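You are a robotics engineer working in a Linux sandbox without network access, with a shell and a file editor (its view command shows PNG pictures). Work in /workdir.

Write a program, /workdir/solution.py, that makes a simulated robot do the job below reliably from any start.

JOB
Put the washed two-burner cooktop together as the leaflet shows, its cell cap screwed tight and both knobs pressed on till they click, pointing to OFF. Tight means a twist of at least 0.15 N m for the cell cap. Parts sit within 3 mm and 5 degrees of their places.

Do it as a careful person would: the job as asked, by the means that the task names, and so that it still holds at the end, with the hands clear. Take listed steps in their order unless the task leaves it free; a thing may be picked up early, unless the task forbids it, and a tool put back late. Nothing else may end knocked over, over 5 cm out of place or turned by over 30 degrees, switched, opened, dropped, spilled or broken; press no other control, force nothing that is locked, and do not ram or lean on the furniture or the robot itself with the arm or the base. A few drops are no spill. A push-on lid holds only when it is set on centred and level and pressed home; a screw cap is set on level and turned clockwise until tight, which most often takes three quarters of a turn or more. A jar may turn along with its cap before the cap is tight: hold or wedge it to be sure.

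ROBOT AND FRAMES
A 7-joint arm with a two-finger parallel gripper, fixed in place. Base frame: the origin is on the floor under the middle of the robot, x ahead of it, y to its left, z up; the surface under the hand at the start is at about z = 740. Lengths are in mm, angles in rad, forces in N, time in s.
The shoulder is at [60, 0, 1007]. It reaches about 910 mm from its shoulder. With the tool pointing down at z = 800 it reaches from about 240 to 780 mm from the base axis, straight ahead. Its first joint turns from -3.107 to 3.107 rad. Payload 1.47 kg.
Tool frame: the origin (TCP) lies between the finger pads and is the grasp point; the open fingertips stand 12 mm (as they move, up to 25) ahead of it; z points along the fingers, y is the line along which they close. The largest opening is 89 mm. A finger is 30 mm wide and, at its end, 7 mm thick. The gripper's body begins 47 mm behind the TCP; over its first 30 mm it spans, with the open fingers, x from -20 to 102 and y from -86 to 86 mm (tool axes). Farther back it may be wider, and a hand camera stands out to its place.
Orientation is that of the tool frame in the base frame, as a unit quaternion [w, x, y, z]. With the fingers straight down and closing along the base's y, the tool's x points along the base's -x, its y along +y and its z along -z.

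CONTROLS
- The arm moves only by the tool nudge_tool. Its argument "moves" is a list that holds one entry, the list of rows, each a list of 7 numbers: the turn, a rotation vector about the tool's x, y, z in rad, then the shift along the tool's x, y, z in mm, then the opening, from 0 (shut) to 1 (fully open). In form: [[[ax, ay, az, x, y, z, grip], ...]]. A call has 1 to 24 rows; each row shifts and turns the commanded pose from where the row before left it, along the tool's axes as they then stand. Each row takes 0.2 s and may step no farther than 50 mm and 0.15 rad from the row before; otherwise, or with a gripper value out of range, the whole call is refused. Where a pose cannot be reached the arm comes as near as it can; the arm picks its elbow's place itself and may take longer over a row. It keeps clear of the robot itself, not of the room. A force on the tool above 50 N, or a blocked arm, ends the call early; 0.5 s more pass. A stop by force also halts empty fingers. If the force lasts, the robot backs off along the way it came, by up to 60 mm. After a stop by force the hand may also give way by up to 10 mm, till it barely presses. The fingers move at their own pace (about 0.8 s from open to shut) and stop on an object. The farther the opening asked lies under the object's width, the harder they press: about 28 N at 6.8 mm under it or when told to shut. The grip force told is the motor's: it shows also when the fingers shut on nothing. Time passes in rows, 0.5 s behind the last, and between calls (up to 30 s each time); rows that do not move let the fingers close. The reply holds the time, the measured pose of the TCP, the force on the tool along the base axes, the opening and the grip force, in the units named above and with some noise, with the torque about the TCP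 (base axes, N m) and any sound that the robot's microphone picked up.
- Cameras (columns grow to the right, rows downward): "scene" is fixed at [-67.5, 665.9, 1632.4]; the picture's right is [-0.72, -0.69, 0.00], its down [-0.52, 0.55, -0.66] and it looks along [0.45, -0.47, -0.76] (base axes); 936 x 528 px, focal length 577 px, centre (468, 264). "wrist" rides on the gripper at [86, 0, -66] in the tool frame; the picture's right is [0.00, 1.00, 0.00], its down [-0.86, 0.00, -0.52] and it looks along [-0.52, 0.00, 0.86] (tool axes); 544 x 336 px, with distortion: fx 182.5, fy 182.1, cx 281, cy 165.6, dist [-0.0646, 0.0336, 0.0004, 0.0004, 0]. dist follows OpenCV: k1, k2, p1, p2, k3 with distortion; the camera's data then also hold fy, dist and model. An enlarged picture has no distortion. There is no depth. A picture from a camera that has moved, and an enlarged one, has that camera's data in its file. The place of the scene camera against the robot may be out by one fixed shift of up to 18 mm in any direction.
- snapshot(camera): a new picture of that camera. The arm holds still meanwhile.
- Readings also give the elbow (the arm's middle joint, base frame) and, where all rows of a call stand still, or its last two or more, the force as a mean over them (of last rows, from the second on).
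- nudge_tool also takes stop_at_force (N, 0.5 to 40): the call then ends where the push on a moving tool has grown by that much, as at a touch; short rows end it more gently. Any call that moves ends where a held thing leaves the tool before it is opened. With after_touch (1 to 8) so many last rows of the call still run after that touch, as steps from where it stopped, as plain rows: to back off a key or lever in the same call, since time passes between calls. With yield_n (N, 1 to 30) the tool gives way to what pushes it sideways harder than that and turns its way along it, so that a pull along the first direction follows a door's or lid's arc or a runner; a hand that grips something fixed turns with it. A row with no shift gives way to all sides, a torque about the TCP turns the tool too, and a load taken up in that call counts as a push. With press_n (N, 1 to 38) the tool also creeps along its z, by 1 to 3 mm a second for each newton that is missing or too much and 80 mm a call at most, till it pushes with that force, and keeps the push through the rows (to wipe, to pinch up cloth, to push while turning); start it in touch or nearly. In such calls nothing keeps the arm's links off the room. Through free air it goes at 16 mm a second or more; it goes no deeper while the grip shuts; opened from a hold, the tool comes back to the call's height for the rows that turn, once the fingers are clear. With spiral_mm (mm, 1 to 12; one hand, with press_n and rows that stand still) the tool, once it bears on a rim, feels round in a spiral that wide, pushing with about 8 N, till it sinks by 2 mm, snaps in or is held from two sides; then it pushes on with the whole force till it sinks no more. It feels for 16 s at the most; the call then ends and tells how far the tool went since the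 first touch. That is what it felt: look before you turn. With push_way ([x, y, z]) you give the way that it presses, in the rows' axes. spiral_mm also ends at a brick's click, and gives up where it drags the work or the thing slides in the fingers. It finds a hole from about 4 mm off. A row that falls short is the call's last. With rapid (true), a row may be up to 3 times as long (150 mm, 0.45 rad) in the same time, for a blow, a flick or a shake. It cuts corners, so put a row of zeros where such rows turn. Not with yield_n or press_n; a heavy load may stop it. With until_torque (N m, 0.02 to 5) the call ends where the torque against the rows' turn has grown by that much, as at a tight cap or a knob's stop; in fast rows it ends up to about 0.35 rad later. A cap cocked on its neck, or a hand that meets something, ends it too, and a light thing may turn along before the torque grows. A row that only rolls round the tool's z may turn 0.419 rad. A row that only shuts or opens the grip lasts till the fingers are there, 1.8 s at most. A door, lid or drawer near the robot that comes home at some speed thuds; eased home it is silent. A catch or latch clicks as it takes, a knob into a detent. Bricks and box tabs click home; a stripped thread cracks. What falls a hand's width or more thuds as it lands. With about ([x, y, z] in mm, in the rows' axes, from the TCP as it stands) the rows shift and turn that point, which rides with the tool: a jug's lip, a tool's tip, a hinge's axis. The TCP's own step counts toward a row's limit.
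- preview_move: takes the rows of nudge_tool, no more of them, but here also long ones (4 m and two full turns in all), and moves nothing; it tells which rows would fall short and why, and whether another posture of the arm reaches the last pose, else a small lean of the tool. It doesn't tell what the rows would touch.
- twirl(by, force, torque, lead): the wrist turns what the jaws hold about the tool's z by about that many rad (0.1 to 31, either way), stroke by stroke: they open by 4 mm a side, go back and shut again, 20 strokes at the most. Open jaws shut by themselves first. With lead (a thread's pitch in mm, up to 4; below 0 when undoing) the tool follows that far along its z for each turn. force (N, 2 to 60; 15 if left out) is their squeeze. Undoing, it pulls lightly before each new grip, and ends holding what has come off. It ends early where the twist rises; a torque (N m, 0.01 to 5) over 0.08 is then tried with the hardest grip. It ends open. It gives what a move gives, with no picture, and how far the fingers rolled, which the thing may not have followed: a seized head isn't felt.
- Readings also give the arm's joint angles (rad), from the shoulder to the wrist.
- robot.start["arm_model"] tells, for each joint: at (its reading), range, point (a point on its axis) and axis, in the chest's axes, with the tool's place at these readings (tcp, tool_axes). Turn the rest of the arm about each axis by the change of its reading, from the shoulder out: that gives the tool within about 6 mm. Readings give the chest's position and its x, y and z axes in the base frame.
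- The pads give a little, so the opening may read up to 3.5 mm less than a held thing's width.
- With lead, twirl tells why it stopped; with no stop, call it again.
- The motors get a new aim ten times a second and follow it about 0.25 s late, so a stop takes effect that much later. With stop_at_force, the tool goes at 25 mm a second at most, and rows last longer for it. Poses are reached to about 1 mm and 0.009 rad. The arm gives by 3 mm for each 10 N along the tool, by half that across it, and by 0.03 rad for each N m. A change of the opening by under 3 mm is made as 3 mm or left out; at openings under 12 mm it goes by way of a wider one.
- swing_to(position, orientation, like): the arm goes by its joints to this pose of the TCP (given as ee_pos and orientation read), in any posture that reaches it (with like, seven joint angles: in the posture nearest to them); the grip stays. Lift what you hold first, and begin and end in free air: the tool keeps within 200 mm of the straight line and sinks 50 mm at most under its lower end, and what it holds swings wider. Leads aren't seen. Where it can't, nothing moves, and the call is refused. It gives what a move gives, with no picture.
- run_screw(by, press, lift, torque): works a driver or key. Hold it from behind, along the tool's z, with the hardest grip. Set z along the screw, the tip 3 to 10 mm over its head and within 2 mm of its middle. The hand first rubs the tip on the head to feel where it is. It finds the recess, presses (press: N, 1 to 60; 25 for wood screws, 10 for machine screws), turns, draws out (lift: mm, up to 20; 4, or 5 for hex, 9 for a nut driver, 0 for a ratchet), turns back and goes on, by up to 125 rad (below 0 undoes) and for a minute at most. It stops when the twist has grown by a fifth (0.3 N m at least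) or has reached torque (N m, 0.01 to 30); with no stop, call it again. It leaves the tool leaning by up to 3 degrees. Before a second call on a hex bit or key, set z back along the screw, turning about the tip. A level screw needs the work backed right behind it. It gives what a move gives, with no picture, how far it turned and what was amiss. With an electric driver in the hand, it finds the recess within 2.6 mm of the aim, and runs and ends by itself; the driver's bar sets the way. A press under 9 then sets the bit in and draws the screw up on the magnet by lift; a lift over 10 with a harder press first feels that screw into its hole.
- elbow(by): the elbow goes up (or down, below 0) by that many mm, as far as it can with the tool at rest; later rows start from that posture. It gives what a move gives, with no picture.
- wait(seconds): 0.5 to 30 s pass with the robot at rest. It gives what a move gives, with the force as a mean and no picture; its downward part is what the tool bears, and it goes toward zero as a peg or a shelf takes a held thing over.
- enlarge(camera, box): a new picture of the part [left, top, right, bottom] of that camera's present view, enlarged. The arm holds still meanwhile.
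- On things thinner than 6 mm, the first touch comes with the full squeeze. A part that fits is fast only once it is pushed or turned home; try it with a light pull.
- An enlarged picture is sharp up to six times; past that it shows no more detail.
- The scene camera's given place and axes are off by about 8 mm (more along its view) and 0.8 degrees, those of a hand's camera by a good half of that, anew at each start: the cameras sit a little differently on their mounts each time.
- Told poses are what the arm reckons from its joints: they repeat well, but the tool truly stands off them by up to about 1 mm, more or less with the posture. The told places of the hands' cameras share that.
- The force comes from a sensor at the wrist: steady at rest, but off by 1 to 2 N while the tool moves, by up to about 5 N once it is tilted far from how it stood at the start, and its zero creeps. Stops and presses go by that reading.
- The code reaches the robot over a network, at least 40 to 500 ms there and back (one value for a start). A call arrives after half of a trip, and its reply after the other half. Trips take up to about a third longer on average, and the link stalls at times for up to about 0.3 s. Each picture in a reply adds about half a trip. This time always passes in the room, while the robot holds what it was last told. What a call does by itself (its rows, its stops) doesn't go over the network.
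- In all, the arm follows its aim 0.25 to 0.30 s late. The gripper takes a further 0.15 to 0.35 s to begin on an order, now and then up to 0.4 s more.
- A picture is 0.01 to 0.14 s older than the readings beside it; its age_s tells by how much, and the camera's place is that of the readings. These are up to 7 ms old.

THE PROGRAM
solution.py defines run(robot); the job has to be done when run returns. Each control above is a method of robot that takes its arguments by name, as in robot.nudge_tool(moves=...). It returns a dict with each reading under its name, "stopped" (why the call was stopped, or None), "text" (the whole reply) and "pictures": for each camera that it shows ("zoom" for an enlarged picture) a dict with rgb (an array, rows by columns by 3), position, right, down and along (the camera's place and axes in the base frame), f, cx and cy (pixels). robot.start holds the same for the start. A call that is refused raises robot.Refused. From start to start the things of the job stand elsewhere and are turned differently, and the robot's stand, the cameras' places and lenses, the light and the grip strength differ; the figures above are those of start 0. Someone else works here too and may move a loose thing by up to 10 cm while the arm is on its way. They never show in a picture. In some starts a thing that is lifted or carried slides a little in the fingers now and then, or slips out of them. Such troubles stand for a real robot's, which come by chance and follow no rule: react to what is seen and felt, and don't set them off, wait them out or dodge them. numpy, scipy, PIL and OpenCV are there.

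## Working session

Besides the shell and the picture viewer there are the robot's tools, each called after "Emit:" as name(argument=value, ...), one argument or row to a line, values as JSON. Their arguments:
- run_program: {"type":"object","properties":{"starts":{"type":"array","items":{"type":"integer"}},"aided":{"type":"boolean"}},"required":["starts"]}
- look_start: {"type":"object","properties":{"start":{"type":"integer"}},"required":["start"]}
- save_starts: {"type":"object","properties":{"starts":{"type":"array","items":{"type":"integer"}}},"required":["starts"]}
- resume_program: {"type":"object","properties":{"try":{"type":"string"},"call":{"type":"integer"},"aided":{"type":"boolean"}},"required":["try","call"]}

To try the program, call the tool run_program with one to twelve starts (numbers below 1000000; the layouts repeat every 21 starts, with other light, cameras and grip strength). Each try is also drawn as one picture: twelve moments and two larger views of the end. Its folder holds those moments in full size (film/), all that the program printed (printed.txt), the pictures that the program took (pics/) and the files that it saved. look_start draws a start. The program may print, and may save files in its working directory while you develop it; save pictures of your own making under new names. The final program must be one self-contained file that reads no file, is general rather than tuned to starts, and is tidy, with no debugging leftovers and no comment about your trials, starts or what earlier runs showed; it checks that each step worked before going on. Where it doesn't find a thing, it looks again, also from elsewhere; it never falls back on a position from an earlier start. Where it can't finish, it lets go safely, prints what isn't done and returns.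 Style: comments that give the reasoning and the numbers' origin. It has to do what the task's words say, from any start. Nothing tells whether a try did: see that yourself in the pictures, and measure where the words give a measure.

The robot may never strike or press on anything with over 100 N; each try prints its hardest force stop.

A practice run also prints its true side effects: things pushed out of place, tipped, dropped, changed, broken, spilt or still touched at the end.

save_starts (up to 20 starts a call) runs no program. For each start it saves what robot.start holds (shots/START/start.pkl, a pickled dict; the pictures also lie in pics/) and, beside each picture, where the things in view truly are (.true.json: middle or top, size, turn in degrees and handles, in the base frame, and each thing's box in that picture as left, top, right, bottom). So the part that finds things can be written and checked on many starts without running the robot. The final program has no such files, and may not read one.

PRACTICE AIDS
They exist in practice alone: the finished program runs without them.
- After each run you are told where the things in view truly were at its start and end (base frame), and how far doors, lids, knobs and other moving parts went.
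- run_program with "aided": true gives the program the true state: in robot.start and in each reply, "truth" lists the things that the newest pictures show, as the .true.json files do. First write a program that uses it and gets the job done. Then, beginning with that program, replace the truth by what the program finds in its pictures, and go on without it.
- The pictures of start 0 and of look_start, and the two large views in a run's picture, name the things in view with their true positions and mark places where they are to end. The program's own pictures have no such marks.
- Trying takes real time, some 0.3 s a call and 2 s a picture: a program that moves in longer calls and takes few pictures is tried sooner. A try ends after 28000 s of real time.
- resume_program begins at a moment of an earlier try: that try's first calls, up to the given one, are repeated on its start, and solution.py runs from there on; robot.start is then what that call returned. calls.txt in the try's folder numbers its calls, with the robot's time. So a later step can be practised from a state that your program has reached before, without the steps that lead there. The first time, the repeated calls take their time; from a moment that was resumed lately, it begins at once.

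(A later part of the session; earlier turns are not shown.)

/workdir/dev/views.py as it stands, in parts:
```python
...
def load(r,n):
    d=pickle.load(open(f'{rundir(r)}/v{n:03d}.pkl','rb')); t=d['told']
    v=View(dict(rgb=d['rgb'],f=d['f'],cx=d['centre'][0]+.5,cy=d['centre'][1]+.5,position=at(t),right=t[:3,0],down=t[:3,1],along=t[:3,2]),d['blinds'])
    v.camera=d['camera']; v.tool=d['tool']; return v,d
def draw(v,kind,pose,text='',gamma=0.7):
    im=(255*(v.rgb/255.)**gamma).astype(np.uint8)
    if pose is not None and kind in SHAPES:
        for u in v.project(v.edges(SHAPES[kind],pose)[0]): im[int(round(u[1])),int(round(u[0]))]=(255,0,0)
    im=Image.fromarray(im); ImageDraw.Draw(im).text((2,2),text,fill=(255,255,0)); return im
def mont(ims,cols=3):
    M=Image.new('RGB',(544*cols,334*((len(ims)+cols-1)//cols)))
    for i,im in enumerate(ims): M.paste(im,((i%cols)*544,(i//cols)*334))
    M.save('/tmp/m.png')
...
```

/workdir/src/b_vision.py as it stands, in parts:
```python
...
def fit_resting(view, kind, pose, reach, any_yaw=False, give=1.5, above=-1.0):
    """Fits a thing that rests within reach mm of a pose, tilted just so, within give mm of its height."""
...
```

```bash
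cd /workdir && cat src/e_eyes.py src/f_grasp.py
```

```text
# --------------------------------------------------- finding and measuring

LOOK_DOWN = 0.54  # the lean at which the hand camera looks straight down
# Bearing and radius of the table patches that are searched, each about 380 x 600 mm.
STATIONS = [(0, 270), (0.7, 330), (1.25, 560), (0.85, 700), (0.5, 720),
            (-0.5, 720), (-0.85, 700), (-1.25, 560), (-0.7, 330)]
# Fixture, roll, lean and distance of the tool, and what else is in view from there.
CALIBRATION_VIEWS = [
    ("large socket", 0, 0, 200, ["small socket"]), ("large socket", 0, 0, 60, []),
    ("large socket", 1.3, 0.5, 80, []), ("large socket", 2.7, 0, 60, []),
    ("holder", 1.5, 0, 130, ["small socket"]), ("holder", 0, 0, 55, []),
    ("small socket", -2.7, 0, 60, []), ("small socket", -1.3, 0.5, 80, []), ("small socket", 0, 0, 60, [])]
GOOD_MATCH = 0.42  # in close pictures the right shape scores 0.5 to 0.9, a wrong one about 0.3


class Scout:
    """Moves the hand about the room and finds out where things are."""

    def __init__(self, robot):
        self.robot = robot
        self.arm = Arm(robot)
        self.room = Room()

    def report(self, *things):  # DEV
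        pass  # DEV

    def travel(self, goal):
        """Takes the empty hand to a pose, on the lowest level that clears everything on the way."""
        arm = self.arm
        level = Arm.path(arm.aim, goal, 12.0)
        points = swept(level, hand_points(arm.opening * MAX_OPENING))
        lifts = Relief(self.room).lifts(points, 12)
        if apart(arm.aim, goal) > 40:  # a part may have been moved unseen, so it also clears the tallest of them
            lifts = np.maximum(lifts, self.room.table() + SHAPES["pot stand"].height + 8 - points[..., 2].min(1))
        if not arm.follow(arm.route(goal, max(pose[2, 3] + lift for pose, lift in zip(level, lifts)))):
            raise Trouble(f"the arm did not get to where it was sent ({arm.reply['stopped'] or 'out of reach'})")

    def look_from(self, point, roll, distance):
        """Points the open hand at a place from above, with the camera rolled round from the outer side."""
        axes = pointing_down(bearing(point) + roll, 0.15)
        self.arm.opening = 1.0
        self.travel(pulled_in(frame(point - distance * axes[:, 2], axes)))
        self.arm.rest()

    def straighten(self):
        """Lifts the hand clear and gives the arm its plain posture again."""
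        arm = self.arm
        side, radius, height = polar(arm.aim)[:3]
        arm.move(pulled_in(shifted(arm.aim, max(0.0, 1020 - height) * Z)))
        arm.unwind(from_polar(side, np.clip(radius, 300, 420), 1060, 0, 0, 0))

    def look_at(self, pose, radius, height):
        view = self.arm.look_at(pose, radius, height)
        if view is None:
            raise Trouble("the place is out of the camera's view")
        view.blinds += self.room.blinds()
        return view

    def find_cooktop(self):
        """Looks for the triangle that the two sockets and the cell holder make."""
        arm = self.arm
        arm.unwind(frame([430, 0, 1100], pointing_down(0, LOOK_DOWN)))
        names = ["large socket", "small socket", "holder"]
        seen = {name: [] for name in names}
        for x, y, half in [(540, 0, 290), (540, 130, 190), (540, -130, 190), (460, 0, 290), (620, 0, 290)]:
            arm.move(frame([x - 110, y, 1100 if half > 200 else 1030], pointing_down(0, LOOK_DOWN)))
            view = arm.look(np.array([(x + a * 0.6 * half, y + b * half, DECK_Z) for a in (-1, 1) for b in (-1, 1)]))
            for name, fit in spot(view, names, DECK_Z, most=4, least=0.3):
                seen[name].append(at(fit.pose))
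            trios = [dict(zip(names, trio)) for trio in itertools.product(*seen.values())]
            # The uncalibrated camera sees the layout up to 3 % too large or small.
            if trios and self.room.set_cooktop(min(trios, key=self.room.set_cooktop)) < 10:
                return
        raise Trouble("the cooktop was not found")

    def calibrate(self):
        """Finds how the camera truly sits on the hand: only with the right pose do views of the
        fixtures from all sides agree. That also fixes the cooktop's place."""
        arm, room = self.arm, self.room
        sightings = []
        for name, roll, lean, distance, also in CALIBRATION_VIEWS:
            target = at(room.fixtures[name].pose) + 10 * Z
            axes = pointing_down(bearing(target) + roll, lean)
            arm.move(frame(target - distance * axes[:, 2], axes))
            arm.rest()
            sightings += [(seen, arm.look_at(room.fixtures[seen].pose, 36, 18)) for seen in [name] + also]
        sightings = [(name, view) for name, view in sightings if view is not None]
        arm.set_mount([view for _, view in sightings])

        def unpack(values):
            return frame(values[:3], turn(values[3:6] / 100)), room.cooktop @ upright(values[6:9], values[9] / 100)

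        def errors(values, points):
            error, cooktop = unpack(values)
            terms = [values[:6] / [8, 8, 8, 1, 1, 1], [(cooktop[2, 3] - DECK_Z) / 0.7]]
            for name, view, point in points:
                camera = shifted(view.told, -arm.camera_shift) @ error
                miss = carry(np.linalg.inv(camera) @ cooktop, FIXTURES[name] + 12 * Z) - point
                ray = point / np.linalg.norm(point)
                # Across the line of sight a fit is good to 0.25 mm, along it to 1 % of the distance.
                terms += [(miss - ray * (miss @ ray)) / 0.25, [miss @ ray / (0.01 * np.linalg.norm(point))]]
            return np.concatenate(terms)

        for reach in (12, 4, 2):
            points = []
            for name, view in sightings:
                view.camera = arm.calibrated(view.told)
                fit = fit_resting(view, name, room.fixtures[name].pose, reach, give=2 * reach)
                if fit.match > 0.3:
                    points.append((name, view, carry(np.linalg.inv(view.camera), at(fit.pose) + 12 * Z)))
            best = least_squares(errors, np.zeros(10), args=(points,), loss="soft_l1")
            arm.camera_error, cooktop = unpack(best.x)
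            room.set_cooktop({name: carry(cooktop, np.array(place)) for name, place in FIXTURES.items()})
        self.report("calibration", best.x[:6], at(room.cooktop), 100 * yaw_of(room.cooktop), len(points), np.median(np.abs(best.fun)), np.abs(best.fun).max(), arm.camera_shift, at(arm.mount))
        if len(points) < 7 or np.median(np.abs(best.fun)) > 1.5:
            raise Trouble("the views of the cooktop do not agree")

    def scan(self, point, roll=0.0, size=1.0):
        """Looks down on a patch of the table, 380 x 600 mm times size; None if the arm can't."""
        side, radius = polar(frame(point))[:2]
        # The fingers hide the view on their side, so the patch lies mostly on the camera's.
        radius = max(radius - 100 * size * np.cos(roll), 260)
        pose = frame(SHOULDER * [1, 1, 0] + radius * heading(side) + (TABLE_Z + 460 * size - 110) * Z,
                     pointing_down(side + roll, LOOK_DOWN))
        self.arm.opening = 1.0
        try:
            self.travel(pulled_in(pose))
        except Trouble:
            self.straighten()
            return None
        patch = upright([*point[:2], TABLE_Z], side)
        view = self.arm.look(carry(patch, size * np.array([(190 * a, 300 * b, 0) for a in (-1, 1) for b in (-1, 1)])))
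        if view is not None:
            view.blinds += self.room.blinds()
            self.report("scan", "-", point, roll, size, self.arm.reply["elbow"], view)
        return view

    def stations(self):
        return [SHOULDER + radius * heading(side) for side, radius in STATIONS]

    def survey(self):
        views = [view for view in map(self.scan, self.stations()) if view]
        self.room.take_in([hit for view in views for hit in spot(view, PART_COUNTS, self.room.table())])
        self.report("survey", [(p.kind, at(p.pose)[:2].round(1)) for p in self.room.parts])

    def locate(self, kind, point):
        """The part that lies near a point, any way up, from close pictures of two sides; or None."""
        shape, views = SHAPES[kind], []
        reach = 18 + 0.4 * shape.radius
        for roll in (1.6, -1.6, 0, 2.4, -2.4):
            try:
                self.look_from(point, roll, 100 + 1.2 * shape.radius)
                view = self.look_at(frame(point - shape.middle), shape.radius + reach, shape.height)
            except Trouble:
                self.straighten()
                continue
            if view.sees(point - shape.middle + shape.skin).mean() > 0.7:
                views.append(view)
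            if len(views) == 2:
                break
        else:
            return None
        fit = fit_tumbled(views, kind, point, reach)
        self.report("locate", kind, carry(fit.pose, shape.middle), tilt_of(fit.pose), fit.match, fit.evidence, point, views[0], fit)
        self.report("locate2", kind, views[1], fit)
        part = Thing(kind, fit.pose)
        if tilt_of(fit.pose) < 0.05:  # as level as the pictures can tell
            part.pose = upright(at(fit.pose), yaw_of(fit.pose))
        known = any(apart(part.pose, other.pose) < 8 for other in self.room.of_kind(kind))
        return part if fit.match > GOOD_MATCH and not known else None

    def look_for(self, kind, scans, view=None):
        """Scans till a part of this kind turns up that isn't known yet; False if none does."""
        room, ruled_out = self.room, []
        for view in itertools.chain([view], (self.scan(*scan) for scan in scans)):
            if view is None:
                continue
            fits = [fit for _, fit in spot(view, [kind], room.table())]
            fits += [fit_tumbled([view], kind, place, 0.6 * SHAPES[kind].radius + 6) for place in room.strays(view, kind)]
            self.report("guesses", kind, [(at(f.pose).round(), round(tilt_of(f.pose), 1), round(f.match, 2), round(f.evidence)) for f in fits])
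            for fit in sorted(fits, key=lambda fit: -fit.evidence):
                guess = Thing(kind, fit.pose)
                # One picture tells the direction well and the distance badly, so take that from the ground.
                level = room.cooktop[2, 3] if room.over_deck(guess.middle()) else room.table()
                point = view.on_level(view.project(guess.middle()), np.clip(guess.middle()[2], level + 8, level + 75))
                known = [other.middle() for other in room.parts if other.large == guess.large and not other.fitted]
                if fit.match < 0.38 or any(np.linalg.norm((point - p)[:2]) < 12 for p in ruled_out + known):
                    continue
                part = self.locate(kind, point)
                if part:
                    room.parts.append(part)
                    return True
                ruled_out.append(point)
        return False

    def take_stock(self, lost):
        """Looks again for a part that has fallen or been moved, and for any that it knocked on its way."""
        room = self.room
        room.parts.remove(lost)
        view = self.scan(lost.middle(), 0, 1.0 if lost.large else 0.75)
        missing = [lost]
        for part in room.parts:
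            if view and not part.fitted and view.sees(carry(part.pose, part.shape.skin)).mean() > 0.9:
                fit = fit_resting(view, part.kind, part.pose, 4.0)
                self.report("stock", part.kind, at(fit.pose) - at(part.pose), fit.match)
                if fit.match < GOOD_MATCH:
                    missing.append(part)
        room.parts = [part for part in room.parts if part not in missing]
        for part in missing:
            self.look_for(part.kind, [(part.middle(), roll, size) for roll, size in
                                      ((2.4, 0.9), (-1.4, 0.6), (0, 1.0), (1.4, 1.0))], view)

    def find(self, kind):
        """The loose parts of a kind. If none is known, the whole table is searched, from both sides."""
        def loose():
            return [part for part in self.room.of_kind(kind) if not part.fitted]

        points = self.stations() + [at(self.room.fixtures[name].pose) for name in ("small socket", "large socket")]
        if not loose() and not self.look_for(kind, [(point, roll) for roll in (0, 2.4) for point in points]):
            raise Missing(f"no loose {kind} was found")
        return loose()

    def measure(self, thing, reach, above=-1.0):
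        """Fits a resting thing in a close picture, and takes over its pose if the fit is good."""
        view = self.look_at(thing.pose, thing.shape.radius + reach + 3, thing.shape.height)
        fit = fit_resting(view, thing.kind, thing.pose, reach, above=above)
        self.report("measure", thing.kind, at(fit.pose), yaw_of(fit.pose), at(fit.pose) - at(thing.pose), fit.match, view, fit)
        good = fit.match > GOOD_MATCH and fit.seen > 0.25
        if good:
            thing.pose = fit.pose
        return good


# ------------------------------------------------------------ ways to hold

class Fitting:
    """How a part is held and seated. Heights on the part count from its foot.

    width: between the pads. tip: the fingertips' height. gap: room for each
    finger on the way down. band: the height of its widest band. seat: its
    foot's height over the deck when home. entry: how far above home it first
    meets its seat. short: how far above home the lowering ends.
    """

    def __init__(self, width, tip, gap, band, seat, entry, short=0):
        self.width, self.tip, self.gap, self.band = width, tip, gap, band
        self.seat, self.entry, self.short = seat, entry, short


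FITTINGS = {
    "cell": Fitting(26, 28, 12, 28, -33, 42, short=22),  # it sinks below the fingers' reach
    "cap": Fitting(42, 3, 10, 11, 5.7, 12),              # on top of its thread
    "drip ring": Fitting(50, 2.5, 8.5, None, 0, 18),     # by the collar round its hole
    "large cup": Fitting(56, 14, 9, 26, 2, 16), "small cup": Fitting(44, 18, 9, 26, 2, 16),
    "large ring": Fitting(60, 3, 9, 11, 28, 6), "small ring": Fitting(48, 3, 9, 11, 28, 6),
    "large cover": Fitting(58, 5.5, 9, 9.5, 39, 6), "small cover": Fitting(46, 5.5, 9, 9.5, 39, 6),
    "pot stand": Fitting(5, 46, 12, None, 0, 17),
    "knob": Fitting(14, 10.5, 10, 3.5, 1.5, 12.5, short=7),  # it stops on its catch
}
MAX_LEAN = 1.05  # any farther, and the wrist comes down to the table


class Grasp:
    """A way to hold a part: `held` is its pose in the tool frame."""

    def __init__(self, held, width, gap, final=True):
        self.held, self.width, self.opening = held, width, width + 2 * gap
        self.final = final  # False if it only serves to stand the part where it can be had better

    def tool(self, part_pose):
        return part_pose @ np.linalg.inv(self.held)


def pinch(width, tip, gap, yaw, lean=0.0, offset=0.0, final=True):
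    """A grasp from above. The fingers close level, and lean about their closing line;
    leaning ones hold by their lower corner, which is set on the part's axis."""
    axes = pointing_down(yaw, lean)
    corner = np.array([-15 * np.sign(lean), 0, fingertip(width)])
    touch = corner * [min(abs(lean) / 0.3, 0.85), 1, 1]
    position = offset * heading(yaw) - (axes @ touch) * [1, 1, 0] + (tip - (axes @ corner)[2]) * Z
    return Grasp(np.linalg.inv(frame(position, axes)), width, gap, final)


def landing(shape, grasp):
    """The best way to put a held part down: a cost, and its pose over a level at the origin.

    A part that was picked up on its head can't be turned all the way before the
    hand meets the table. It is let go at a tilt or a little high, and falls the
    rest: a disc falls the right way from under 1.2 rad.
    """
    tool = np.linalg.inv(grasp.held)
    hinge = tool[:3, 1] * [1, 1, 0] / np.linalg.norm(tool[:2, 1])
    tilts = np.arange(-28, 29) * 0.05

    def lowest(points):
        return (np.outer(np.cos(tilts), points[:, 2]) + np.outer(np.sin(tilts), np.cross(hinge, points)[:, 2])).min(1)

    foot = lowest(shape.skin)
    fall = np.maximum(foot + 1 - lowest(carry(tool, hand_points(grasp.width))), 0)
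    too_flat = lowest(-tool[None, :3, 2]) < np.cos(MAX_LEAN)
    cost = 40 * np.abs(tilts) + 200 * np.maximum(np.abs(tilts) - 1.2, 0) + 0.8 * fall + 1000 * too_flat
    best = cost.argmin()
    return cost[best], frame((fall - foot)[best] * Z, turn(hinge * tilts[best]))


def turning_grasps(part):
    """Grasps across the widest band of a tipped part, with a level closing line to turn it up about."""
    width, band = 2 * part.shape.radius, carry(part.pose, FITTINGS[part.kind].band * Z)
    axis = part.pose[:3, 2]
    ground = carry(part.pose, part.shape.skin)[:, 2].min()
    yaws = np.arctan2(axis[1], axis[0]) + np.arange(0, 2 * np.pi, np.pi if abs(axis[2]) < 0.995 else np.pi / 8)
    for yaw, lean in itertools.product(yaws, np.linspace(-0.75, MAX_LEAN, 13)):
        axes, options = pointing_down(yaw, lean), []
        for along, depth in itertools.product((-13, -10, -5, 0, 5, 10, 13), (2, 4, 8, 13)):  # the band on the pad
            tool = frame(band - axes @ [along, 0, fingertip(width) - depth], axes)
            if carry(tool, hand_points(width))[:, 2].min() > ground + 1.5:
                grasp = Grasp(np.linalg.inv(tool) @ part.pose, width, 9, final=False)
                options.append((25 + landing(part.shape, grasp)[0] - min(depth, 15 - abs(along)), grasp))
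        if options:
            yield min(options, key=lambda option: option[0])


def upright_grasps(part):
    """The grasps from the part's upper side, each with what it costs over the plain one."""
    fitting = FITTINGS[part.kind]
    plain = (fitting.width, fitting.tip, fitting.gap)
    leans = np.arange(-5, 15) * 0.06
    yaws = bearing(at(part.pose)) - yaw_of(part.pose) + np.arange(-10, 11) * 0.25
    if part.kind == "pot stand":  # by the middle of a prong
        return [(5 * abs(lean), pinch(*plain, k * np.pi / 2, lean, offset))
                for k in range(4) for offset in (60, -60) for lean in leans[:16:5]]
    if part.kind != "knob":
        return [(abs(lean), pinch(*plain, yaw, lean)) for yaw in yaws for lean in leans]
    # A knob is pressed on by its fin's faces, upright and with the pointer toward the camera.
    # Failing that it is first moved: by its fin's faces or ends, or by the low skirt.
    by_fin = [(14, 0), (14, np.pi), (34, np.pi / 2), (34, -np.pi / 2)]
    return ([(0, pinch(*plain, 0))]
            + [(20, pinch(width, fitting.tip, 9, yaw, lean, final=False)) for width, yaw in by_fin for lean in leans]
            + [(28, pinch(38, 1.5, 9, yaw, lean, final=False)) for yaw in yaws for lean in leans])


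def grasps_for(part):
    tilt = tilt_of(part.pose)
    return ((upright_grasps(part) if tilt < 0.8 or part.large else [])
            + (list(turning_grasps(part)) if tilt > 0.3 and not part.large else []))
```

```bash
cd /workdir && cat src/g_hand.py src/h_job.py dev/t_debug.py
```

```text
# ---------------------------------------------------------------- handling

class Handler(Scout):
    """Picks parts up, carries them and puts them down."""

    def __init__(self, robot):
        super().__init__(robot)
        self.load = None  # (part, grasp) while something is held
        self.lost = []    # parts that are no longer where they were last seen
        self.tried = []   # tool poses used for the step in work, so that a new attempt differs

    def choose(self, part, options):
        """Of (cost, grasp, pose of the part): one in reach, with the hand upright and room round it."""
        relief, rated = Relief(self.room, part), []
        for cost, grasp, pose in options:
            tool = grasp.tool(pose)
            if lean_of(tool) < MAX_LEAN + 0.05 and within_reach(tool) and within_reach(backed(tool)):
                hand = np.vstack([hand_points(grasp.opening), hand_points(grasp.width)])
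                cost += relief.crowding(swept([backed(tool, by) for by in (0, 20, 45, 70)], hand))
                rated.append((cost + 10 * lean_of(tool) + 0.4 * abs(polar(tool)[5]), tool, grasp, pose))

        def repeats(tool):
            return sum(apart(tool, tried) < 30 and tool[:3, 0] @ tried[:3, 0] > 0.9 for tried in self.tried)

        for _ in range(min(20, len(rated))):
            rated.sort(key=lambda option: option[0] + 3 * repeats(option[1]))
            cost, tool, grasp, pose = rated.pop(0)
            self.tried.append(tool)
            if self.arm.can_follow(self.arm.route(backed(tool), 900), [tool]):
                self.report("chosen", part.kind, polar(tool), grasp.final, cost, _ + 1)
                return grasp, pose
        raise Trouble(f"the hand cannot get to where the {part.kind} needs it")

    def pick(self, part):
        arm = self.arm
        grasp, _ = self.choose(part, [(cost, grasp, part.pose) for cost, grasp in grasps_for(part)])
        arm.opening = grasp.opening / MAX_OPENING
        self.travel(backed(grasp.tool(part.pose)))
        arm.rest()
        self.lost = [part]  # till it is in the fingers
        if not self.measure(part, 9):
            raise Trouble(f"the {part.kind} is not where it was")
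        tool = grasp.tool(part.pose)
        if not within_reach(tool) and abs(polar(tool)[5] - polar(arm.aim)[5]) > 1:
            raise Trouble(f"the {part.kind} has been turned")
        arm.move(backed(tool, 55))
        arm.move(tool, 5, stop_at_force=6)
        if np.linalg.norm(at(arm.pose) - at(tool)) > 3.5:
            raise Trouble(f"the fingers did not get down to the {part.kind}")
        if not self.measure(part, 5):
            raise Trouble(f"the {part.kind} is not between the fingers")
        arm.settle(grasp.tool(part.pose), 1.0)
        arm.grip(0)
        self.report("shut", arm.width, arm.reply["grasp_force"], arm.force, arm.reply["elbow"])
        if abs(arm.width - grasp.width + 0.5) > 3.5:  # the pads give a little
            width = arm.width
            arm.grip(grasp.opening)
            raise Trouble(f"the fingers shut to {width:.0f} mm on the {part.kind}")
        # The fingers have centred it between them.
        planned, grasp.held = grasp.held, np.linalg.inv(arm.pose) @ part.pose
        grasp.held[1, 3] = planned[1, 3]
        if not arm.move(shifted(arm.aim, 15 * Z), 5, stop_at_force=15):
            arm.grip(grasp.opening)
            raise Trouble(f"the {part.kind} did not come up with the fingers")
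        self.load, self.lost = (part, grasp), []

    def holding(self):
        """Is anything between the fingers, once they have had time to shut on nothing?"""
        self.arm.rest()
        return self.arm.width > 2.5

    def check_hold(self):
        """Measures how the part sits in the fingers; False if no fit is good. Between flat pads
        it slides along them and swings about the closing line."""
        part, grasp = self.load
        if not self.holding():
            raise Trouble(f"the {part.kind} has left the fingers")
        view = self.look_at(self.arm.pose @ grasp.held, 1.2 * part.shape.radius + 10, part.shape.height)
        pose, axes = view.tool @ grasp.held, view.tool[:3, :3].T
        spins = axes if part.shape.period else axes[1:2]
        fit = refine([view], part.shape, pose, axes, spins)
        swings = np.arange(-16, 17) * 0.08 if part.large else np.arange(-4, 5) * 0.08
        swung = [spun(pose, axes[1] * swing, carry(view.tool, 15 * Z)) for swing in swings]
        for start in search(view, part.shape, swung, grid(15, 1.0, axes[::2]), 0.7 + part.shape.radius / 100, most=8):
            rival = refine([view], part.shape, start, axes, spins, reach=2 + part.shape.radius / 50)
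            if rival.match > fit.match + 0.03:
                fit = rival
        held = np.linalg.inv(view.tool) @ fit.pose
        self.report("in hand", part.kind, at(held) - at(grasp.held), turn_of(held[:3, :3] @ grasp.held[:3, :3].T), fit.match, self.arm.width, view, fit)
        if fit.match > GOOD_MATCH:
            grasp.held = held
        return fit.match > GOOD_MATCH

    def convey(self, goal, gap=15.0):
        """Carries the held part a gap above whatever lies below, by the curve on which a fall would
        do least harm. It feels its way: a part that has slid hangs lower than is known."""
        arm = self.arm
        part, grasp = self.load
        relief = Relief(self.room, part)
        skin = carry(grasp.held, part.shape.skin)
        straight = [arm.aim] + Arm.path(arm.aim, goal, 14.0)
        bow = np.outer(np.sin(np.linspace(0, np.pi, len(straight))), np.cross(Z, at(goal) - at(arm.aim)))
        routes = []
        for bulge in (0, 0.15, -0.15, 0.3, -0.3, 0.45, -0.45):
            poses = [shifted(pose, bulge * by) for pose, by in zip(straight, bow)]
            if bulge and not all(self.room.over_table(at(pose)) and within_reach(pose) for pose in poses[2:-2]):
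                continue
            places = np.array([at(pose) for pose in poses])
            lifts = relief.lifts(swept(poses, np.vstack([skin, hand_points(grasp.width)])), gap)
            lifts[[0, -1]] = np.maximum(lifts[[0, -1]], 0)
            along = np.r_[0, np.cumsum(np.linalg.norm(np.diff(places[:, :2], axis=0), axis=1))]
            heights = (places[:, 2] + lifts - 2 * np.abs(along[:, None] - along)).max(1)  # ramps of 2 in 1
            poses = [arm.aim, *(pulled_in(shifted(p, (h - p[2, 3]) * Z)) for p, h in zip(poses, heights)), goal]
            # The harm grows with the height of the fall and with the unevenness of the ground.
            points = np.array([carry(pose, skin) for pose in poses])
            ground = relief.under(points)
            harm = points[..., 2].min(1) + ground.max(1) - 2 * ground.min(1) + 15
            steps = np.linalg.norm(np.diff([at(pose) for pose in poses], axis=0), axis=1)
            routes.append(((harm[1:] + harm[:-1]) @ steps, poses, bulge))
        _, poses, bulge = min(routes, key=lambda route: route[0])
        self.report("convey", bulge, len(poses), max(p[2, 3] for p in poses) - poses[0][2, 3])
        if not arm.follow([pose for a, b in zip(poses, poses[1:]) for pose in Arm.path(a, b, 25)], stop_at_force=9):
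            raise Trouble(f"the {part.kind} was held up or lost on its way ({arm.reply['stopped'] or 'out of reach'})")

    def let_go(self, pose):
        part, grasp = self.load
        self.arm.grip(grasp.opening)
        part.pose, self.load = pose, None
        self.arm.move(pulled_in(backed(self.arm.aim)), 20)
        self.arm.rest()

    def free_places(self, part):
        """The best few places on the table for a part: with room round them, near, and well in reach."""
        relief, around = Relief(self.room, part), grid(200, 5)
        distances, rated = np.linalg.norm(around, axis=1), []
        for pair in itertools.combinations_with_replacement(self.room.first_places, 2):
            place = upright(np.mean(pair, 0) * [1, 1, 0] + self.room.table() * Z)
            room = distances[relief.under(at(place) + around) > place[2, 3] + 1].min(initial=200) - part.shape.radius
            cost = 0.3 * max(0, 70 - room) + 3 * max(0, 20 - room) + abs(polar(place)[1] - 480) / 25
            rated.append((cost + apart(place, self.arm.pose) / 40, place))
        return sorted(rated, key=lambda option: option[0])[:6]

    def set_down(self):
        """Puts the held part on a free place of the table, as nearly upright as it can."""
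        arm = self.arm
        part, grasp = self.load
        known = self.check_hold()
        _, rest = landing(part.shape, grasp)
        options = []
        for (cost, place), yaw in itertools.product(self.free_places(part), np.arange(20) * np.pi / 10):
            pose = place @ upright((0, 0, 0), yaw) @ rest
            if part.kind != "knob" or abs(wrap(yaw_of(pose) - bearing(at(pose)))) < 2.5:  # for the next grasp
                options.append((cost, grasp, pose))
        _, pose = self.choose(part, options)
        gap = 15.0 if known else 1.5 * part.shape.radius
        self.convey(grasp.tool(shifted(pose, gap * Z)), gap)
        known = self.check_hold()
        fall = carry(pose, part.shape.skin)[:, 2].min() - self.room.table()
        arm.move(grasp.tool(shifted(pose, 6 * Z)), 5, stop_at_force=5)
        arm.move(grasp.tool(shifted(pose, -3 * Z * (fall < 0.5))), 1.5, stop_at_force=4)
        self.report("set down", at(pose), tilt_of(pose), fall, at(arm.pose) - at(grasp.tool(pose)), polar(arm.pose))
        self.let_go(pose)
        if tilt_of(pose) > 0.01 or fall > 3 or not known:
            self.lost = [part]
        else:
            part.pose = upright([*at(pose)[:2], self.room.table()], yaw_of(pose))


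# --------------------------------------------------------------------- job

STEPS = [("cell", "holder"), ("cap", "holder"),
         ("drip ring", "large socket"), ("drip ring", "small socket"),
         ("large cup", "large socket"), ("small cup", "small socket"),
         ("large ring", "large socket"), ("small ring", "small socket"),
         ("large cover", "large socket"), ("small cover", "small socket"),
         ("pot stand", "large socket"), ("pot stand", "small socket"),
         ("knob", "left spindle"), ("knob", "right spindle")]
ATTEMPTS = 12  # for each step; turning a part up from its head alone takes three


class Job(Handler):
    """Seats the parts in the leaflet's order and checks them."""

    def __init__(self, robot):
        super().__init__(robot)
        self.done = {}  # step: (part, seat)

    def lower(self, seat):
        """Lowers the held part into its seat. If it catches on the rim a second time, it feels round for the hole."""
        arm = self.arm
        part, grasp = self.load
        fitting = FITTINGS[part.kind]
        for attempt in range(3):
            if not self.check_hold():
                raise Trouble(f"the {part.kind} sits oddly in the fingers")
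            home = grasp.tool(seat)
            above, down = shifted(home, (fitting.entry + 2) * Z), home[2, 3] + fitting.short
            arm.move(above, 6, stop_at_force=8)
            arm.settle(above, 0.45)
            self.report("above", at(arm.pose) - at(home), arm.force)
            arm.move(shifted(arm.aim, (down - 3 - arm.aim[2, 3]) * Z), 1.5, stop_at_force=7)
            self.report("down", at(arm.pose) - at(home), arm.force, str(arm.reply["stopped"])[:30])
            if attempt and arm.pose[2, 3] > down + 2.2 and self.holding():
                arm.follow([arm.aim] * 3, press_n=9, spiral_mm=3, push_way=(-arm.aim[2, :3]).tolist())
                self.report("NOTE spiral", at(arm.pose) - at(home), arm.force, str(arm.reply["stopped"])[:70])
            if arm.pose[2, 3] < down + 2.2 or not self.holding():  # if it slipped out, it may have dropped in
                return
            arm.move(shifted(arm.aim, (above[2, 3] + 10 - arm.aim[2, 3]) * Z), 8)
        raise Trouble(f"the {part.kind} does not go into its seat")

    def press(self, home, clicks):
        """Presses a knob on till it clicks. The arm gives 3 mm for each 10 N, so it is aimed past home."""
        arm = self.arm
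        for force in (22, 30, 38):
            if not self.holding():
                break
            arm.move(shifted(arm.aim, (home[2, 3] - 0.4 * force - 4 - arm.aim[2, 3]) * Z), 1.0, stop_at_force=force)
            self.report("press", force, at(arm.pose) - at(home), arm.force, arm.clicks - clicks, str(arm.reply["stopped"])[:30])
            if arm.clicks > clicks:
                return
        raise Trouble("the knob did not click")

    def twirl_cap(self, cap, **how):
        """Takes the cap anew, upright, and turns it; gives the twirl's reply."""
        arm = self.arm
        grasp = pinch(42, 6, 8, bearing(at(cap.pose)) - yaw_of(cap.pose))
        tool = grasp.tool(cap.pose)
        arm.opening = grasp.opening / MAX_OPENING
        self.travel(backed(tool, 40))
        arm.move(tool, 5, stop_at_force=6)
        reply = arm.note(self.robot.twirl(force=25, **how))
        self.report("twirl", reply["fingers rolled"], reply["stopped"], at(arm.pose) - at(tool), [l for l in reply["text"].split("\n") if "heard" in l])
        arm.grip(grasp.opening)
        arm.move(backed(tool), 20)
        arm.rest()
        return reply

    def screw(self, cap, seat):
        """Turns the cap down its 3 mm thread to twice the twist that counts as tight. A cocked cap
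        takes that twist too, but stays high; it is turned back and started afresh."""
        home = shifted(seat, -FITTINGS["cap"].seat * Z)
        for _ in range(3):
            reply = self.twirl_cap(cap, by=20, torque=0.3, lead=3)
            tight = "torque asked" in (reply["stopped"] or "")
            if self.seated(cap, home):
                if tight:
                    return home
            else:
                cap.pose = seat
                self.twirl_cap(cap, by=-abs(reply["fingers rolled"]) - 1, lead=-3)
        raise Trouble("the cap does not go tight")

    def sits(self, part, seat):
        """The job allows 3 mm and 5 degrees; the picture is good to 0.5 mm and 1 degree."""
        part.pose = seat
        above = FITTINGS["cell"].entry if part.kind == "cell" else -1.0
        view = self.look_at(seat, part.shape.radius + 9, part.shape.height)
        fit = fit_resting(view, part.kind, seat, 6, above=above)
        tipped = refine([view], part.shape, fit.pose, (X, Y, Z), (X, Y), above)
        self.report("measure", part.kind, at(fit.pose), yaw_of(fit.pose), at(fit.pose) - at(seat), fit.match, "tipped", tilt_of(tipped.pose), tipped.pose[2, 3] - seat[2, 3], tipped.match - fit.match, view, fit)
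        pose = tipped.pose if tipped.match > fit.match + 0.08 else fit.pose
        twist = abs(wrap(yaw_of(pose) - yaw_of(seat), part.shape.period)) if part.shape.period else 0.0
        return (fit.match > GOOD_MATCH and fit.seen > 0.25 and np.linalg.norm(at(pose) - at(seat)) < 2.6
                and max(twist, tilt_of(pose)) < np.radians(4))

    def inspect(self, part, seat, rolls=(0, 1.5)):
        """Goes to look at a seat, from a second side if the first look leaves doubt."""
        for roll in rolls:
            self.look_from(at(seat) + part.shape.height * Z, roll, 60 + part.shape.radius)
            if self.sits(part, seat):
                return True
        return False

    def seated(self, part, seat):
        return self.sits(part, seat) or self.inspect(part, seat, rolls=(1.5, -1.5))

    def install(self, step):
        """One attempt at a step. It may end with the part merely stood where it can be had better."""
        kind, fixture = step
        fitting = FITTINGS[kind]
        # The stands' prongs point at the corners; a knob's pointer points to the back, at OFF.
        yaw = yaw_of(self.room.cooktop) + (np.pi / 4 if kind == "pot stand" else 0)
        seat = upright(at(self.room.fixtures[fixture].pose) + fitting.seat * Z, yaw)
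        # Of two alike, one that lies on the cooktop is in the way and comes first.
        part = min(self.find(kind), key=lambda part: apart(part.pose, seat) - 10 * part.middle()[2])
        self.pick(part)
        grasp = self.load[1]
        if not grasp.final:
            self.set_down()
            return
        turns = np.arange(0, 2 * np.pi - 0.01, part.shape.period or 0.2)
        _, end = self.choose(part, [(0, grasp, seat @ upright(fitting.short * Z, yaw)) for yaw in turns])
        seat = shifted(end, -fitting.short * Z)
        self.convey(grasp.tool(shifted(seat, (fitting.entry + 16) * Z)))
        clicks = self.arm.clicks
        self.lower(seat)
        if kind == "knob":
            self.press(grasp.tool(seat), clicks)
        self.let_go(seat)
        self.lost = [part]  # till it is seen on its seat
        if not self.seated(part, seat):
            raise Trouble(f"the {kind} does not sit on its seat")
        if kind == "cap":
            seat = self.screw(part, seat)
        part.fitted, self.lost, self.tried = True, [], []
        self.done[step] = part, seat

    def review(self):
        """Looks over the parts that were seated earlier and that no other part holds down."""
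        for index, step in reversed(list(enumerate(STEPS))):
            covered = any(later in self.done and later[1] == step[1] and later[0] != "pot stand"
                          for later in STEPS[index + 1:])
            if step in self.done and not covered and not self.inspect(*self.done[step]):
                self.report("NOTE", step, "has left its seat")
                part, _ = self.done.pop(step)
                part.fitted = False
                self.take_stock(part)

    def recover(self):
        """After trouble: stands what is still held on the table; what has fallen counts as lost."""
        arm = self.arm
        if self.load and self.holding():
            arm.move(shifted(arm.aim, 15 * Z), 5, stop_at_force=9)
            self.set_down()
        elif self.load:
            part, grasp = self.load
            part.pose = arm.pose @ grasp.held
            self.load, self.lost = None, [part]
        self.straighten()

    def assemble(self):
        attempts = dict.fromkeys(STEPS + [None], 0)
        trouble, unchecked = None, False
        while True:
            step = next((step for step in STEPS if step not in self.done), None)
            attempts[step] += 1
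            if attempts[step] > ATTEMPTS:
                raise trouble or Trouble("the parts do not stay in place")
            try:
                if trouble:
                    # What went wrong near the cooktop may have unseated something there.
                    unchecked |= apart(self.arm.pose, self.room.cooktop) < 400 and self.arm.pose[2, 3] > DECK_Z
                    self.recover()
                while self.lost:
                    self.take_stock(self.lost.pop())
                trouble = None
                if unchecked or step is None:
                    self.review()
                    unchecked = False
                    if len(self.done) == len(STEPS):
                        return
                else:
                    self.install(step)
            except Missing:
                raise
            except (Trouble, self.robot.Refused) as error:
                self.report("TROUBLE", error, at(self.arm.pose), self.arm.width)
                trouble = error

    def withdraw(self):
        """Lets go of anything that is still held, where it can stand, and lifts the hand clear."""
        arm = self.arm
        try:
            if self.load:
                self.recover()
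        except (Trouble, self.robot.Refused):
            if self.load:
                arm.move(shifted(arm.aim, -150 * Z), 4, stop_at_force=5)
                self.let_go(arm.pose @ self.load[1].held)
        arm.move(pulled_in(shifted(arm.aim, max(0.0, 1050 - arm.aim[2, 3]) * Z)))


def run(robot):
    job = Job(robot)
    try:
        job.find_cooktop()
        job.calibrate()
        job.survey()
        job.assemble()
        print("The cooktop is put together.")
    except (Trouble, robot.Refused) as trouble:
        left = ", ".join(f"{kind} on the {fixture}" for kind, fixture in STEPS if (kind, fixture) not in job.done)
        print(f"Stopped: {trouble}. Not done: {left or 'the last check'}.")
    job.withdraw()


import pickle, time as _time, traceback
np.set_printoptions(precision=2, suppress=True, linewidth=200)
_log = open('log.txt', 'w'); _views = []
def _report(self, *things):
    words = []
    view = [t for t in things if isinstance(t, View)]; fit = [t for t in things if isinstance(t, Fit)]
    for t in things:
        if isinstance(t, (View, Fit)): continue
        words.append(f"{t:.2f}" if isinstance(t, float) else str(t).replace('\n', ' | '))
    if view:
        v = view[0]; n = len(_views)
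        _views.append(dict(tag=things[0], kind=things[1], rgb=v.rgb, f=v.focal, centre=v.centre, told=v.told, camera=v.camera, tool=v.tool, blinds=v.blinds, pose=fit[0].pose if fit else None))
        pickle.dump(_views[-1], open(f'v{n:03d}.pkl', 'wb'))
        words.append(f"[v{n}]")
    _log.write(f"{self.arm.reply['time_s']:.0f}s " + ' '.join(words) + '\n'); _log.flush()
Scout.report = _report
_run = run
def run(robot):
    t = _time.time()
    try:
        _run(robot)
    except Exception:
        _log.write(traceback.format_exc()); print(traceback.format_exc()[-600:])
    _log.write(f'real {_time.time()-t:.0f} cpu {_time.process_time():.0f}\n'); _log.flush()
```

```bash
cd /workdir && cat dev/remeasure.py dev/sum.py dev/views.py && ls runs | tail -40 && nproc && python3 dev/remeasure.py 013_start4 013_start8 013_start9 2>&1 | tail -80
```

```text
exec(open('/workdir/dev/views.py').read().split("if __name__")[0])
import time
rng=np.random.default_rng(0); T={}; t0=time.time()
for r in sys.argv[1:]:
    for f in sorted(glob.glob(rundir(r)+'/v*.pkl')):
        v,d=load(r,int(f[-7:-4]))
        if d['tag']=='measure':
            k=d['kind']; ab=42 if k=='cell' and d['pose'][2,3]>760 else -1
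            P=shifted(d['pose'],3*heading(rng.uniform(0,6.3)))@upright((0,0,0),rng.uniform(-.01,.01))
            fit=fit_resting(v,k,P,9,above=ab); e=at(fit.pose)-at(d['pose'])
            T.setdefault(k,[]).append((fit.match,e[2],np.hypot(e[0],e[1])))
            if fit.match<0.55 or np.hypot(e[0],e[1])>1.2: print(r,f[-7:-4],k,round(fit.match,2),e)
for k,x in T.items(): x=np.array(x); print(k,len(x),x.min(0),np.median(x,0),x.max(0))
print(time.time()-t0)
import sys,glob,re
for d in sorted(glob.glob('/workdir/runs/'+sys.argv[1]+'*')):
    print('==',d.split('/')[-1])
    L=open(d+'/log.txt').read().split('\n'); ms={}
    for l in L:
        w=l.split(' ')
        if len(w)<2: continue
        if w[1] in('calibration','TROUBLE','twirl','press','NOTE') or w[0]=='real' or 'Error' in l: print(l[:260])
        m=re.match(r'\d+s (measure|in hand) ([a-z ]+) \[.*\] (\d\.\d\d)',l)
        if m:
            ms.setdefault(m.group(2),[]).append(float(m.group(3)))
            if m.group(1)=='in hand':
                a=re.findall(r'\[([^\]]*)\]',l); p=[float(x) for x in a[0].split()]; r=[float(x) for x in a[1].split()]
                if max(map(abs,p))>1.2 or max(map(abs,r))>0.025: print(l[:200])
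        if w[1]=='chosen' and (float(w[-2])>28 or int(w[-1])>1): print(l)
        if w[1] in('locate','set','Traceback') : print(l[:200])
    print('min match',{k:min(v) for k,v in ms.items()}, 'scans',sum(' scan ' in l for l in L),'downs',sum(' down ' in l for l in L))
import sys,pickle,glob
exec(''.join(open(f).read() for f in sorted(glob.glob('/workdir/src/[a-z]_*.py'))))
from PIL import Image, ImageDraw
np.set_printoptions(precision=2,suppress=True,linewidth=200)
def rundir(r): return sorted(glob.glob('/workdir/runs/'+r+'*'))[0]
def load(r,n):
    d=pickle.load(open(f'{rundir(r)}/v{n:03d}.pkl','rb')); t=d['told']
    v=View(dict(rgb=d['rgb'],f=d['f'],cx=d['centre'][0]+.5,cy=d['centre'][1]+.5,position=at(t),right=t[:3,0],down=t[:3,1],along=t[:3,2]),d['blinds'])
    v.camera=d['camera']; v.tool=d['tool']; return v,d
def draw(v,kind,pose,text='',gamma=0.7):
    im=(255*(v.rgb/255.)**gamma).astype(np.uint8)
    if pose is not None and kind in SHAPES:
        for u in v.project(v.edges(SHAPES[kind],pose)[0]): im[int(round(u[1])),int(round(u[0]))]=(255,0,0)
    im=Image.fromarray(im); ImageDraw.Draw(im).text((2,2),text,fill=(255,255,0)); return im
def mont(ims,cols=3):
    M=Image.new('RGB',(544*cols,334*((len(ims)+cols-1)//cols)))
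    for i,im in enumerate(ims): M.paste(im,((i%cols)*544,(i//cols)*334))
    M.save('/tmp/m.png')
if __name__=='__main__':
    ns=[]
    for a in sys.argv[3:]:
        lo,_,hi=a.partition('-'); ns+=range(int(lo),int(hi or lo)+1)
    ims=[]
    for n in ns:
        v,d=load(sys.argv[1],n); ims.append(draw(v,d['kind'],d['pose'],f"{n} {d['tag']} {d['kind']}"))
    mont(ims,int(sys.argv[2]))
001_start0
004_start0
005_start0
006_start0
007_start0
008_start0
009_start0
010_start2
010_start5
011_start0
012_start10
012_start14
012_start3
012_start5
013_start1
013_start11
013_start12
013_start13
013_start14
013_start2
013_start4
013_start5
013_start6
013_start7
013_start8
013_start9
014_start7
015_start13
016_start4
2
013_start4 028 drip ring 0.11 [ 8.36 -7.24 -0.31]
013_start4 029 drip ring 0.09 [-1.48 -1.   -0.9 ]
013_start4 033 drip ring 0.67 [-2.03 -1.89  0.57]
013_start4 035 drip ring 0.63 [-2.56 -1.   -0.08]
013_start4 037 drip ring 0.61 [-2.48 -1.04 -1.45]
013_start4 040 drip ring 0.41 [ 0.37 -0.26  0.5 ]
013_start4 043 drip ring 0.39 [0.11 0.27 0.6 ]
013_start8 018 drip ring 0.47 [0.12 0.16 0.  ]
013_start8 021 drip ring 0.55 [-2.83 -0.87  1.18]
013_start8 023 drip ring 0.54 [ 0.5  -0.69  1.05]
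013_start8 040 drip ring 0.41 [0.   0.47 0.  ]
013_start8 041 drip ring 0.54 [-0.35  0.99  1.17]
013_start9 024 drip ring 0.72 [-2.81 -0.56  0.65]
cell 11 [ 0.76 -0.02  0.  ] [0.84 0.   0.  ] [0.91 0.02 0.01]
cap 14 [ 0.73 -0.01  0.  ] [0.81 0.   0.  ] [0.89 0.01 0.01]
drip ring 27 [ 0.09 -1.45  0.2 ] [0.61 0.77 0.74] [ 0.76  1.48 11.06]
13.522225379943848
```

```bash
cd /workdir && grep -n "drip ring" runs/013_start4/log.txt | cut -c1-200; cat > /tmp/t.py <<'E'
exec(open('/workdir/dev/views.py').read().split("if __name__")[0])
ims=[]
for r,n in [('013_start4',28),('013_start4',33),('013_start4',37),('013_start4',40),('013_start4',43),('013_start8',18),('013_start8',40),('013_start8',41),('013_start9',24)]:
    v,d=load(r,n); fit=fit_resting(v,d['kind'],d['pose'],9)
    ims.append(draw(v,d['kind'],fit.pose,f"{r} {n} {fit.match:.2f} {at(fit.pose)}"))
mont(ims,3)
E
python3 /tmp/t.py
```

```text
5:63s scan - [ 521.99  525.9  1007.  ] 0.00 1.00 [('cell', array([274., 599.]), 0.68), ('drip ring', array([747., 414.]), 0.63), ('knob', array([352., 616.]), 0.55)] [100.0, 43.0, 1298.9] [v3]
6:67s scan - [ 691.86  345.19 1007.  ] 0.00 1.00 [('drip ring', array([746., 414.]), 0.59)] [130.1, 37.0, 1293.8] [v4]
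7:72s scan - [ 691.86 -345.19 1007.  ] 0.00 1.00 [('drip ring', array([ 677., -457.]), 0.66)] [133.9, -29.2, 1294.0] [v5]
8:76s scan - [ 521.99 -525.9  1007.  ] 0.00 1.00 [('cap', array([ 257., -644.]), 0.69), ('drip ring', array([ 678., -457.]), 0.6), ('knob', array([ 398., -635.]), 0.56)] [101.0, -42.1, 1298.8] [v6]
11:84s survey [('pot stand', array([ 329.8, -452.7])), ('pot stand', array([387.9, 450.2])), ('drip ring', array([ 677.3, -457.2])), ('drip ring', array([745.9, 414. ])), ('large cup', array([285.4,  
54:304s grasp drip ring [  0.54 803.68 768.93   0.    -0.42   0.  ] 58.83 1
55:310s measure drip ring [745.16 413.29 738.47] 0.00 [-0.76 -0.72 -1.36] 0.74 [v27]
56:315s measure drip ring [749.85 408.8  737.49] 0.00 [ 4.69 -4.49 -0.98] 0.10 [v28]
57:315s TROUBLE the drip ring is not between the fingers ['chest axes: [[1.0, 0.0, 0.0], [0.0, 1.0, 0.0], [0.0, 0.0, 1.0]]'] [746.5 415.  767.7] 66.80
58:318s grasp drip ring [  0.54 800.99 767.8   -0.23  -0.42  -0.5 ] 60.00 1
59:321s measure drip ring [747.69 408.54 738.82] 0.00 [ 2.53 -4.75  0.34] 0.09 [v29]
60:321s TROUBLE the drip ring is not where it was ['chest axes: [[1.0, 0.0, 0.0], [0.0, 1.0, 0.0], [0.0, 0.0, 1.0]]'] [713.3 413.  830.2] 66.80
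61:324s grasp drip ring [ -0.64 773.71 768.2   -0.    -0.3    0.  ] 60.00 1
62:335s measure drip ring [ 675.45 -456.46  738.38] 0.00 [-1.85  0.71 -1.45] 0.81 [v30]
63:340s measure drip ring [ 675.53 -456.01  738.77] 0.00 [0.08 0.45 0.39] 0.65 [v31]
65:353s in hand drip ring [0.21 0.3  0.27] [ 0.    0.01 -0.  ] 0.71 50.00 [v32]
68:366s measure drip ring [533.29 151.85 813.89] 1.00 [ 3.29  1.85 -0.94] 0.34 [v33]
69:366s TROUBLE the drip ring is not to be seen on its seat ['chest axes: [[1.0, 0.0, 0.0], [0.0, 1.0, 0.0], [0.0, 0.0, 1.0]]'] [517.3 145.2 909.9] 67.20
70:371s scan - [530.   150.   814.83] 0 1.00 [('drip ring', array([533., 151.]), 0.41)] [-87.1, -34.1, 1263.9] [v34]
71:371s grasp drip ring [  0.31 496.56 840.77   0.    -0.     0.  ] 6.74 1
72:376s measure drip ring [533.38 150.72 814.64] 0.00 [ 0.19  0.17 -1.19] 0.36 [v35]
73:376s TROUBLE the drip ring is not where it was ['chest axes: [[1.0, 0.0, 0.0], [0.0, 1.0, 0.0], [0.0, 0.0, 1.0]]'] [532.4 151.5 911.7] 66.80
74:381s scan - [533.19 150.54 815.83] 0 1.00 [('drip ring', array([532., 151.]), 0.41)] [-82.0, -35.0, 1266.0] [v36]
75:381s grasp drip ring [  0.31 495.21 840.77   0.    -0.    -0.5 ] 6.74 1
76:386s measure drip ring [533.38 151.4  815.83] 0.00 [1.73 0.47 0.  ] 0.32 [v37]
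77:386s TROUBLE the drip ring is not where it was ['chest axes: [[1.0, 0.0, 0.0], [0.0, 1.0, 0.0], [0.0, 0.0, 1.0]]'] [531.2 151.8 911.5] 66.80
79:398s scan - [531.65 150.93 815.83] 2.70 1.00 [('large cup', array([285.,  37.]), 0.5), ('small cup', array([257., -91.]), 0.49), ('large cover', array([274.,  32.]), 0.68), ('large cover', array([ 
80:398s grasp drip ring [  0.31 495.41 840.77   0.    -0.     0.5 ] 6.74 1
81:405s measure drip ring [533.38 151.29 816.72] 0.00 [1.62 0.09 0.89] 0.37 [v40]
82:405s TROUBLE the drip ring is not where it was ['chest axes: [[1.0, 0.0, 0.0], [0.0, 1.0, 0.0], [0.0, 0.0, 1.0]]'] [531.7 152.3 911.1] 66.80
84:417s scan - [531.77 151.21 815.83] 2.70 1.00 [('large cup', array([285.,  37.]), 0.5), ('small cup', array([257., -91.]), 0.49), ('large cover', array([274.,  32.]), 0.67), ('large cover', array([ 
85:417s grasp drip ring [  0.31 494.82 840.77   0.    -0.     1.  ] 6.74 1
86:423s measure drip ring [532.95 151.14 816.41] 0.00 [1.66 0.39 0.58] 0.38 [v43]
87:423s TROUBLE the drip ring is not where it was ['chest axes: [[1.0, 0.0, 0.0], [0.0, 1.0, 0.0], [0.0, 0.0, 1.0]]'] [531.3 152.1 910.5] 66.80
```

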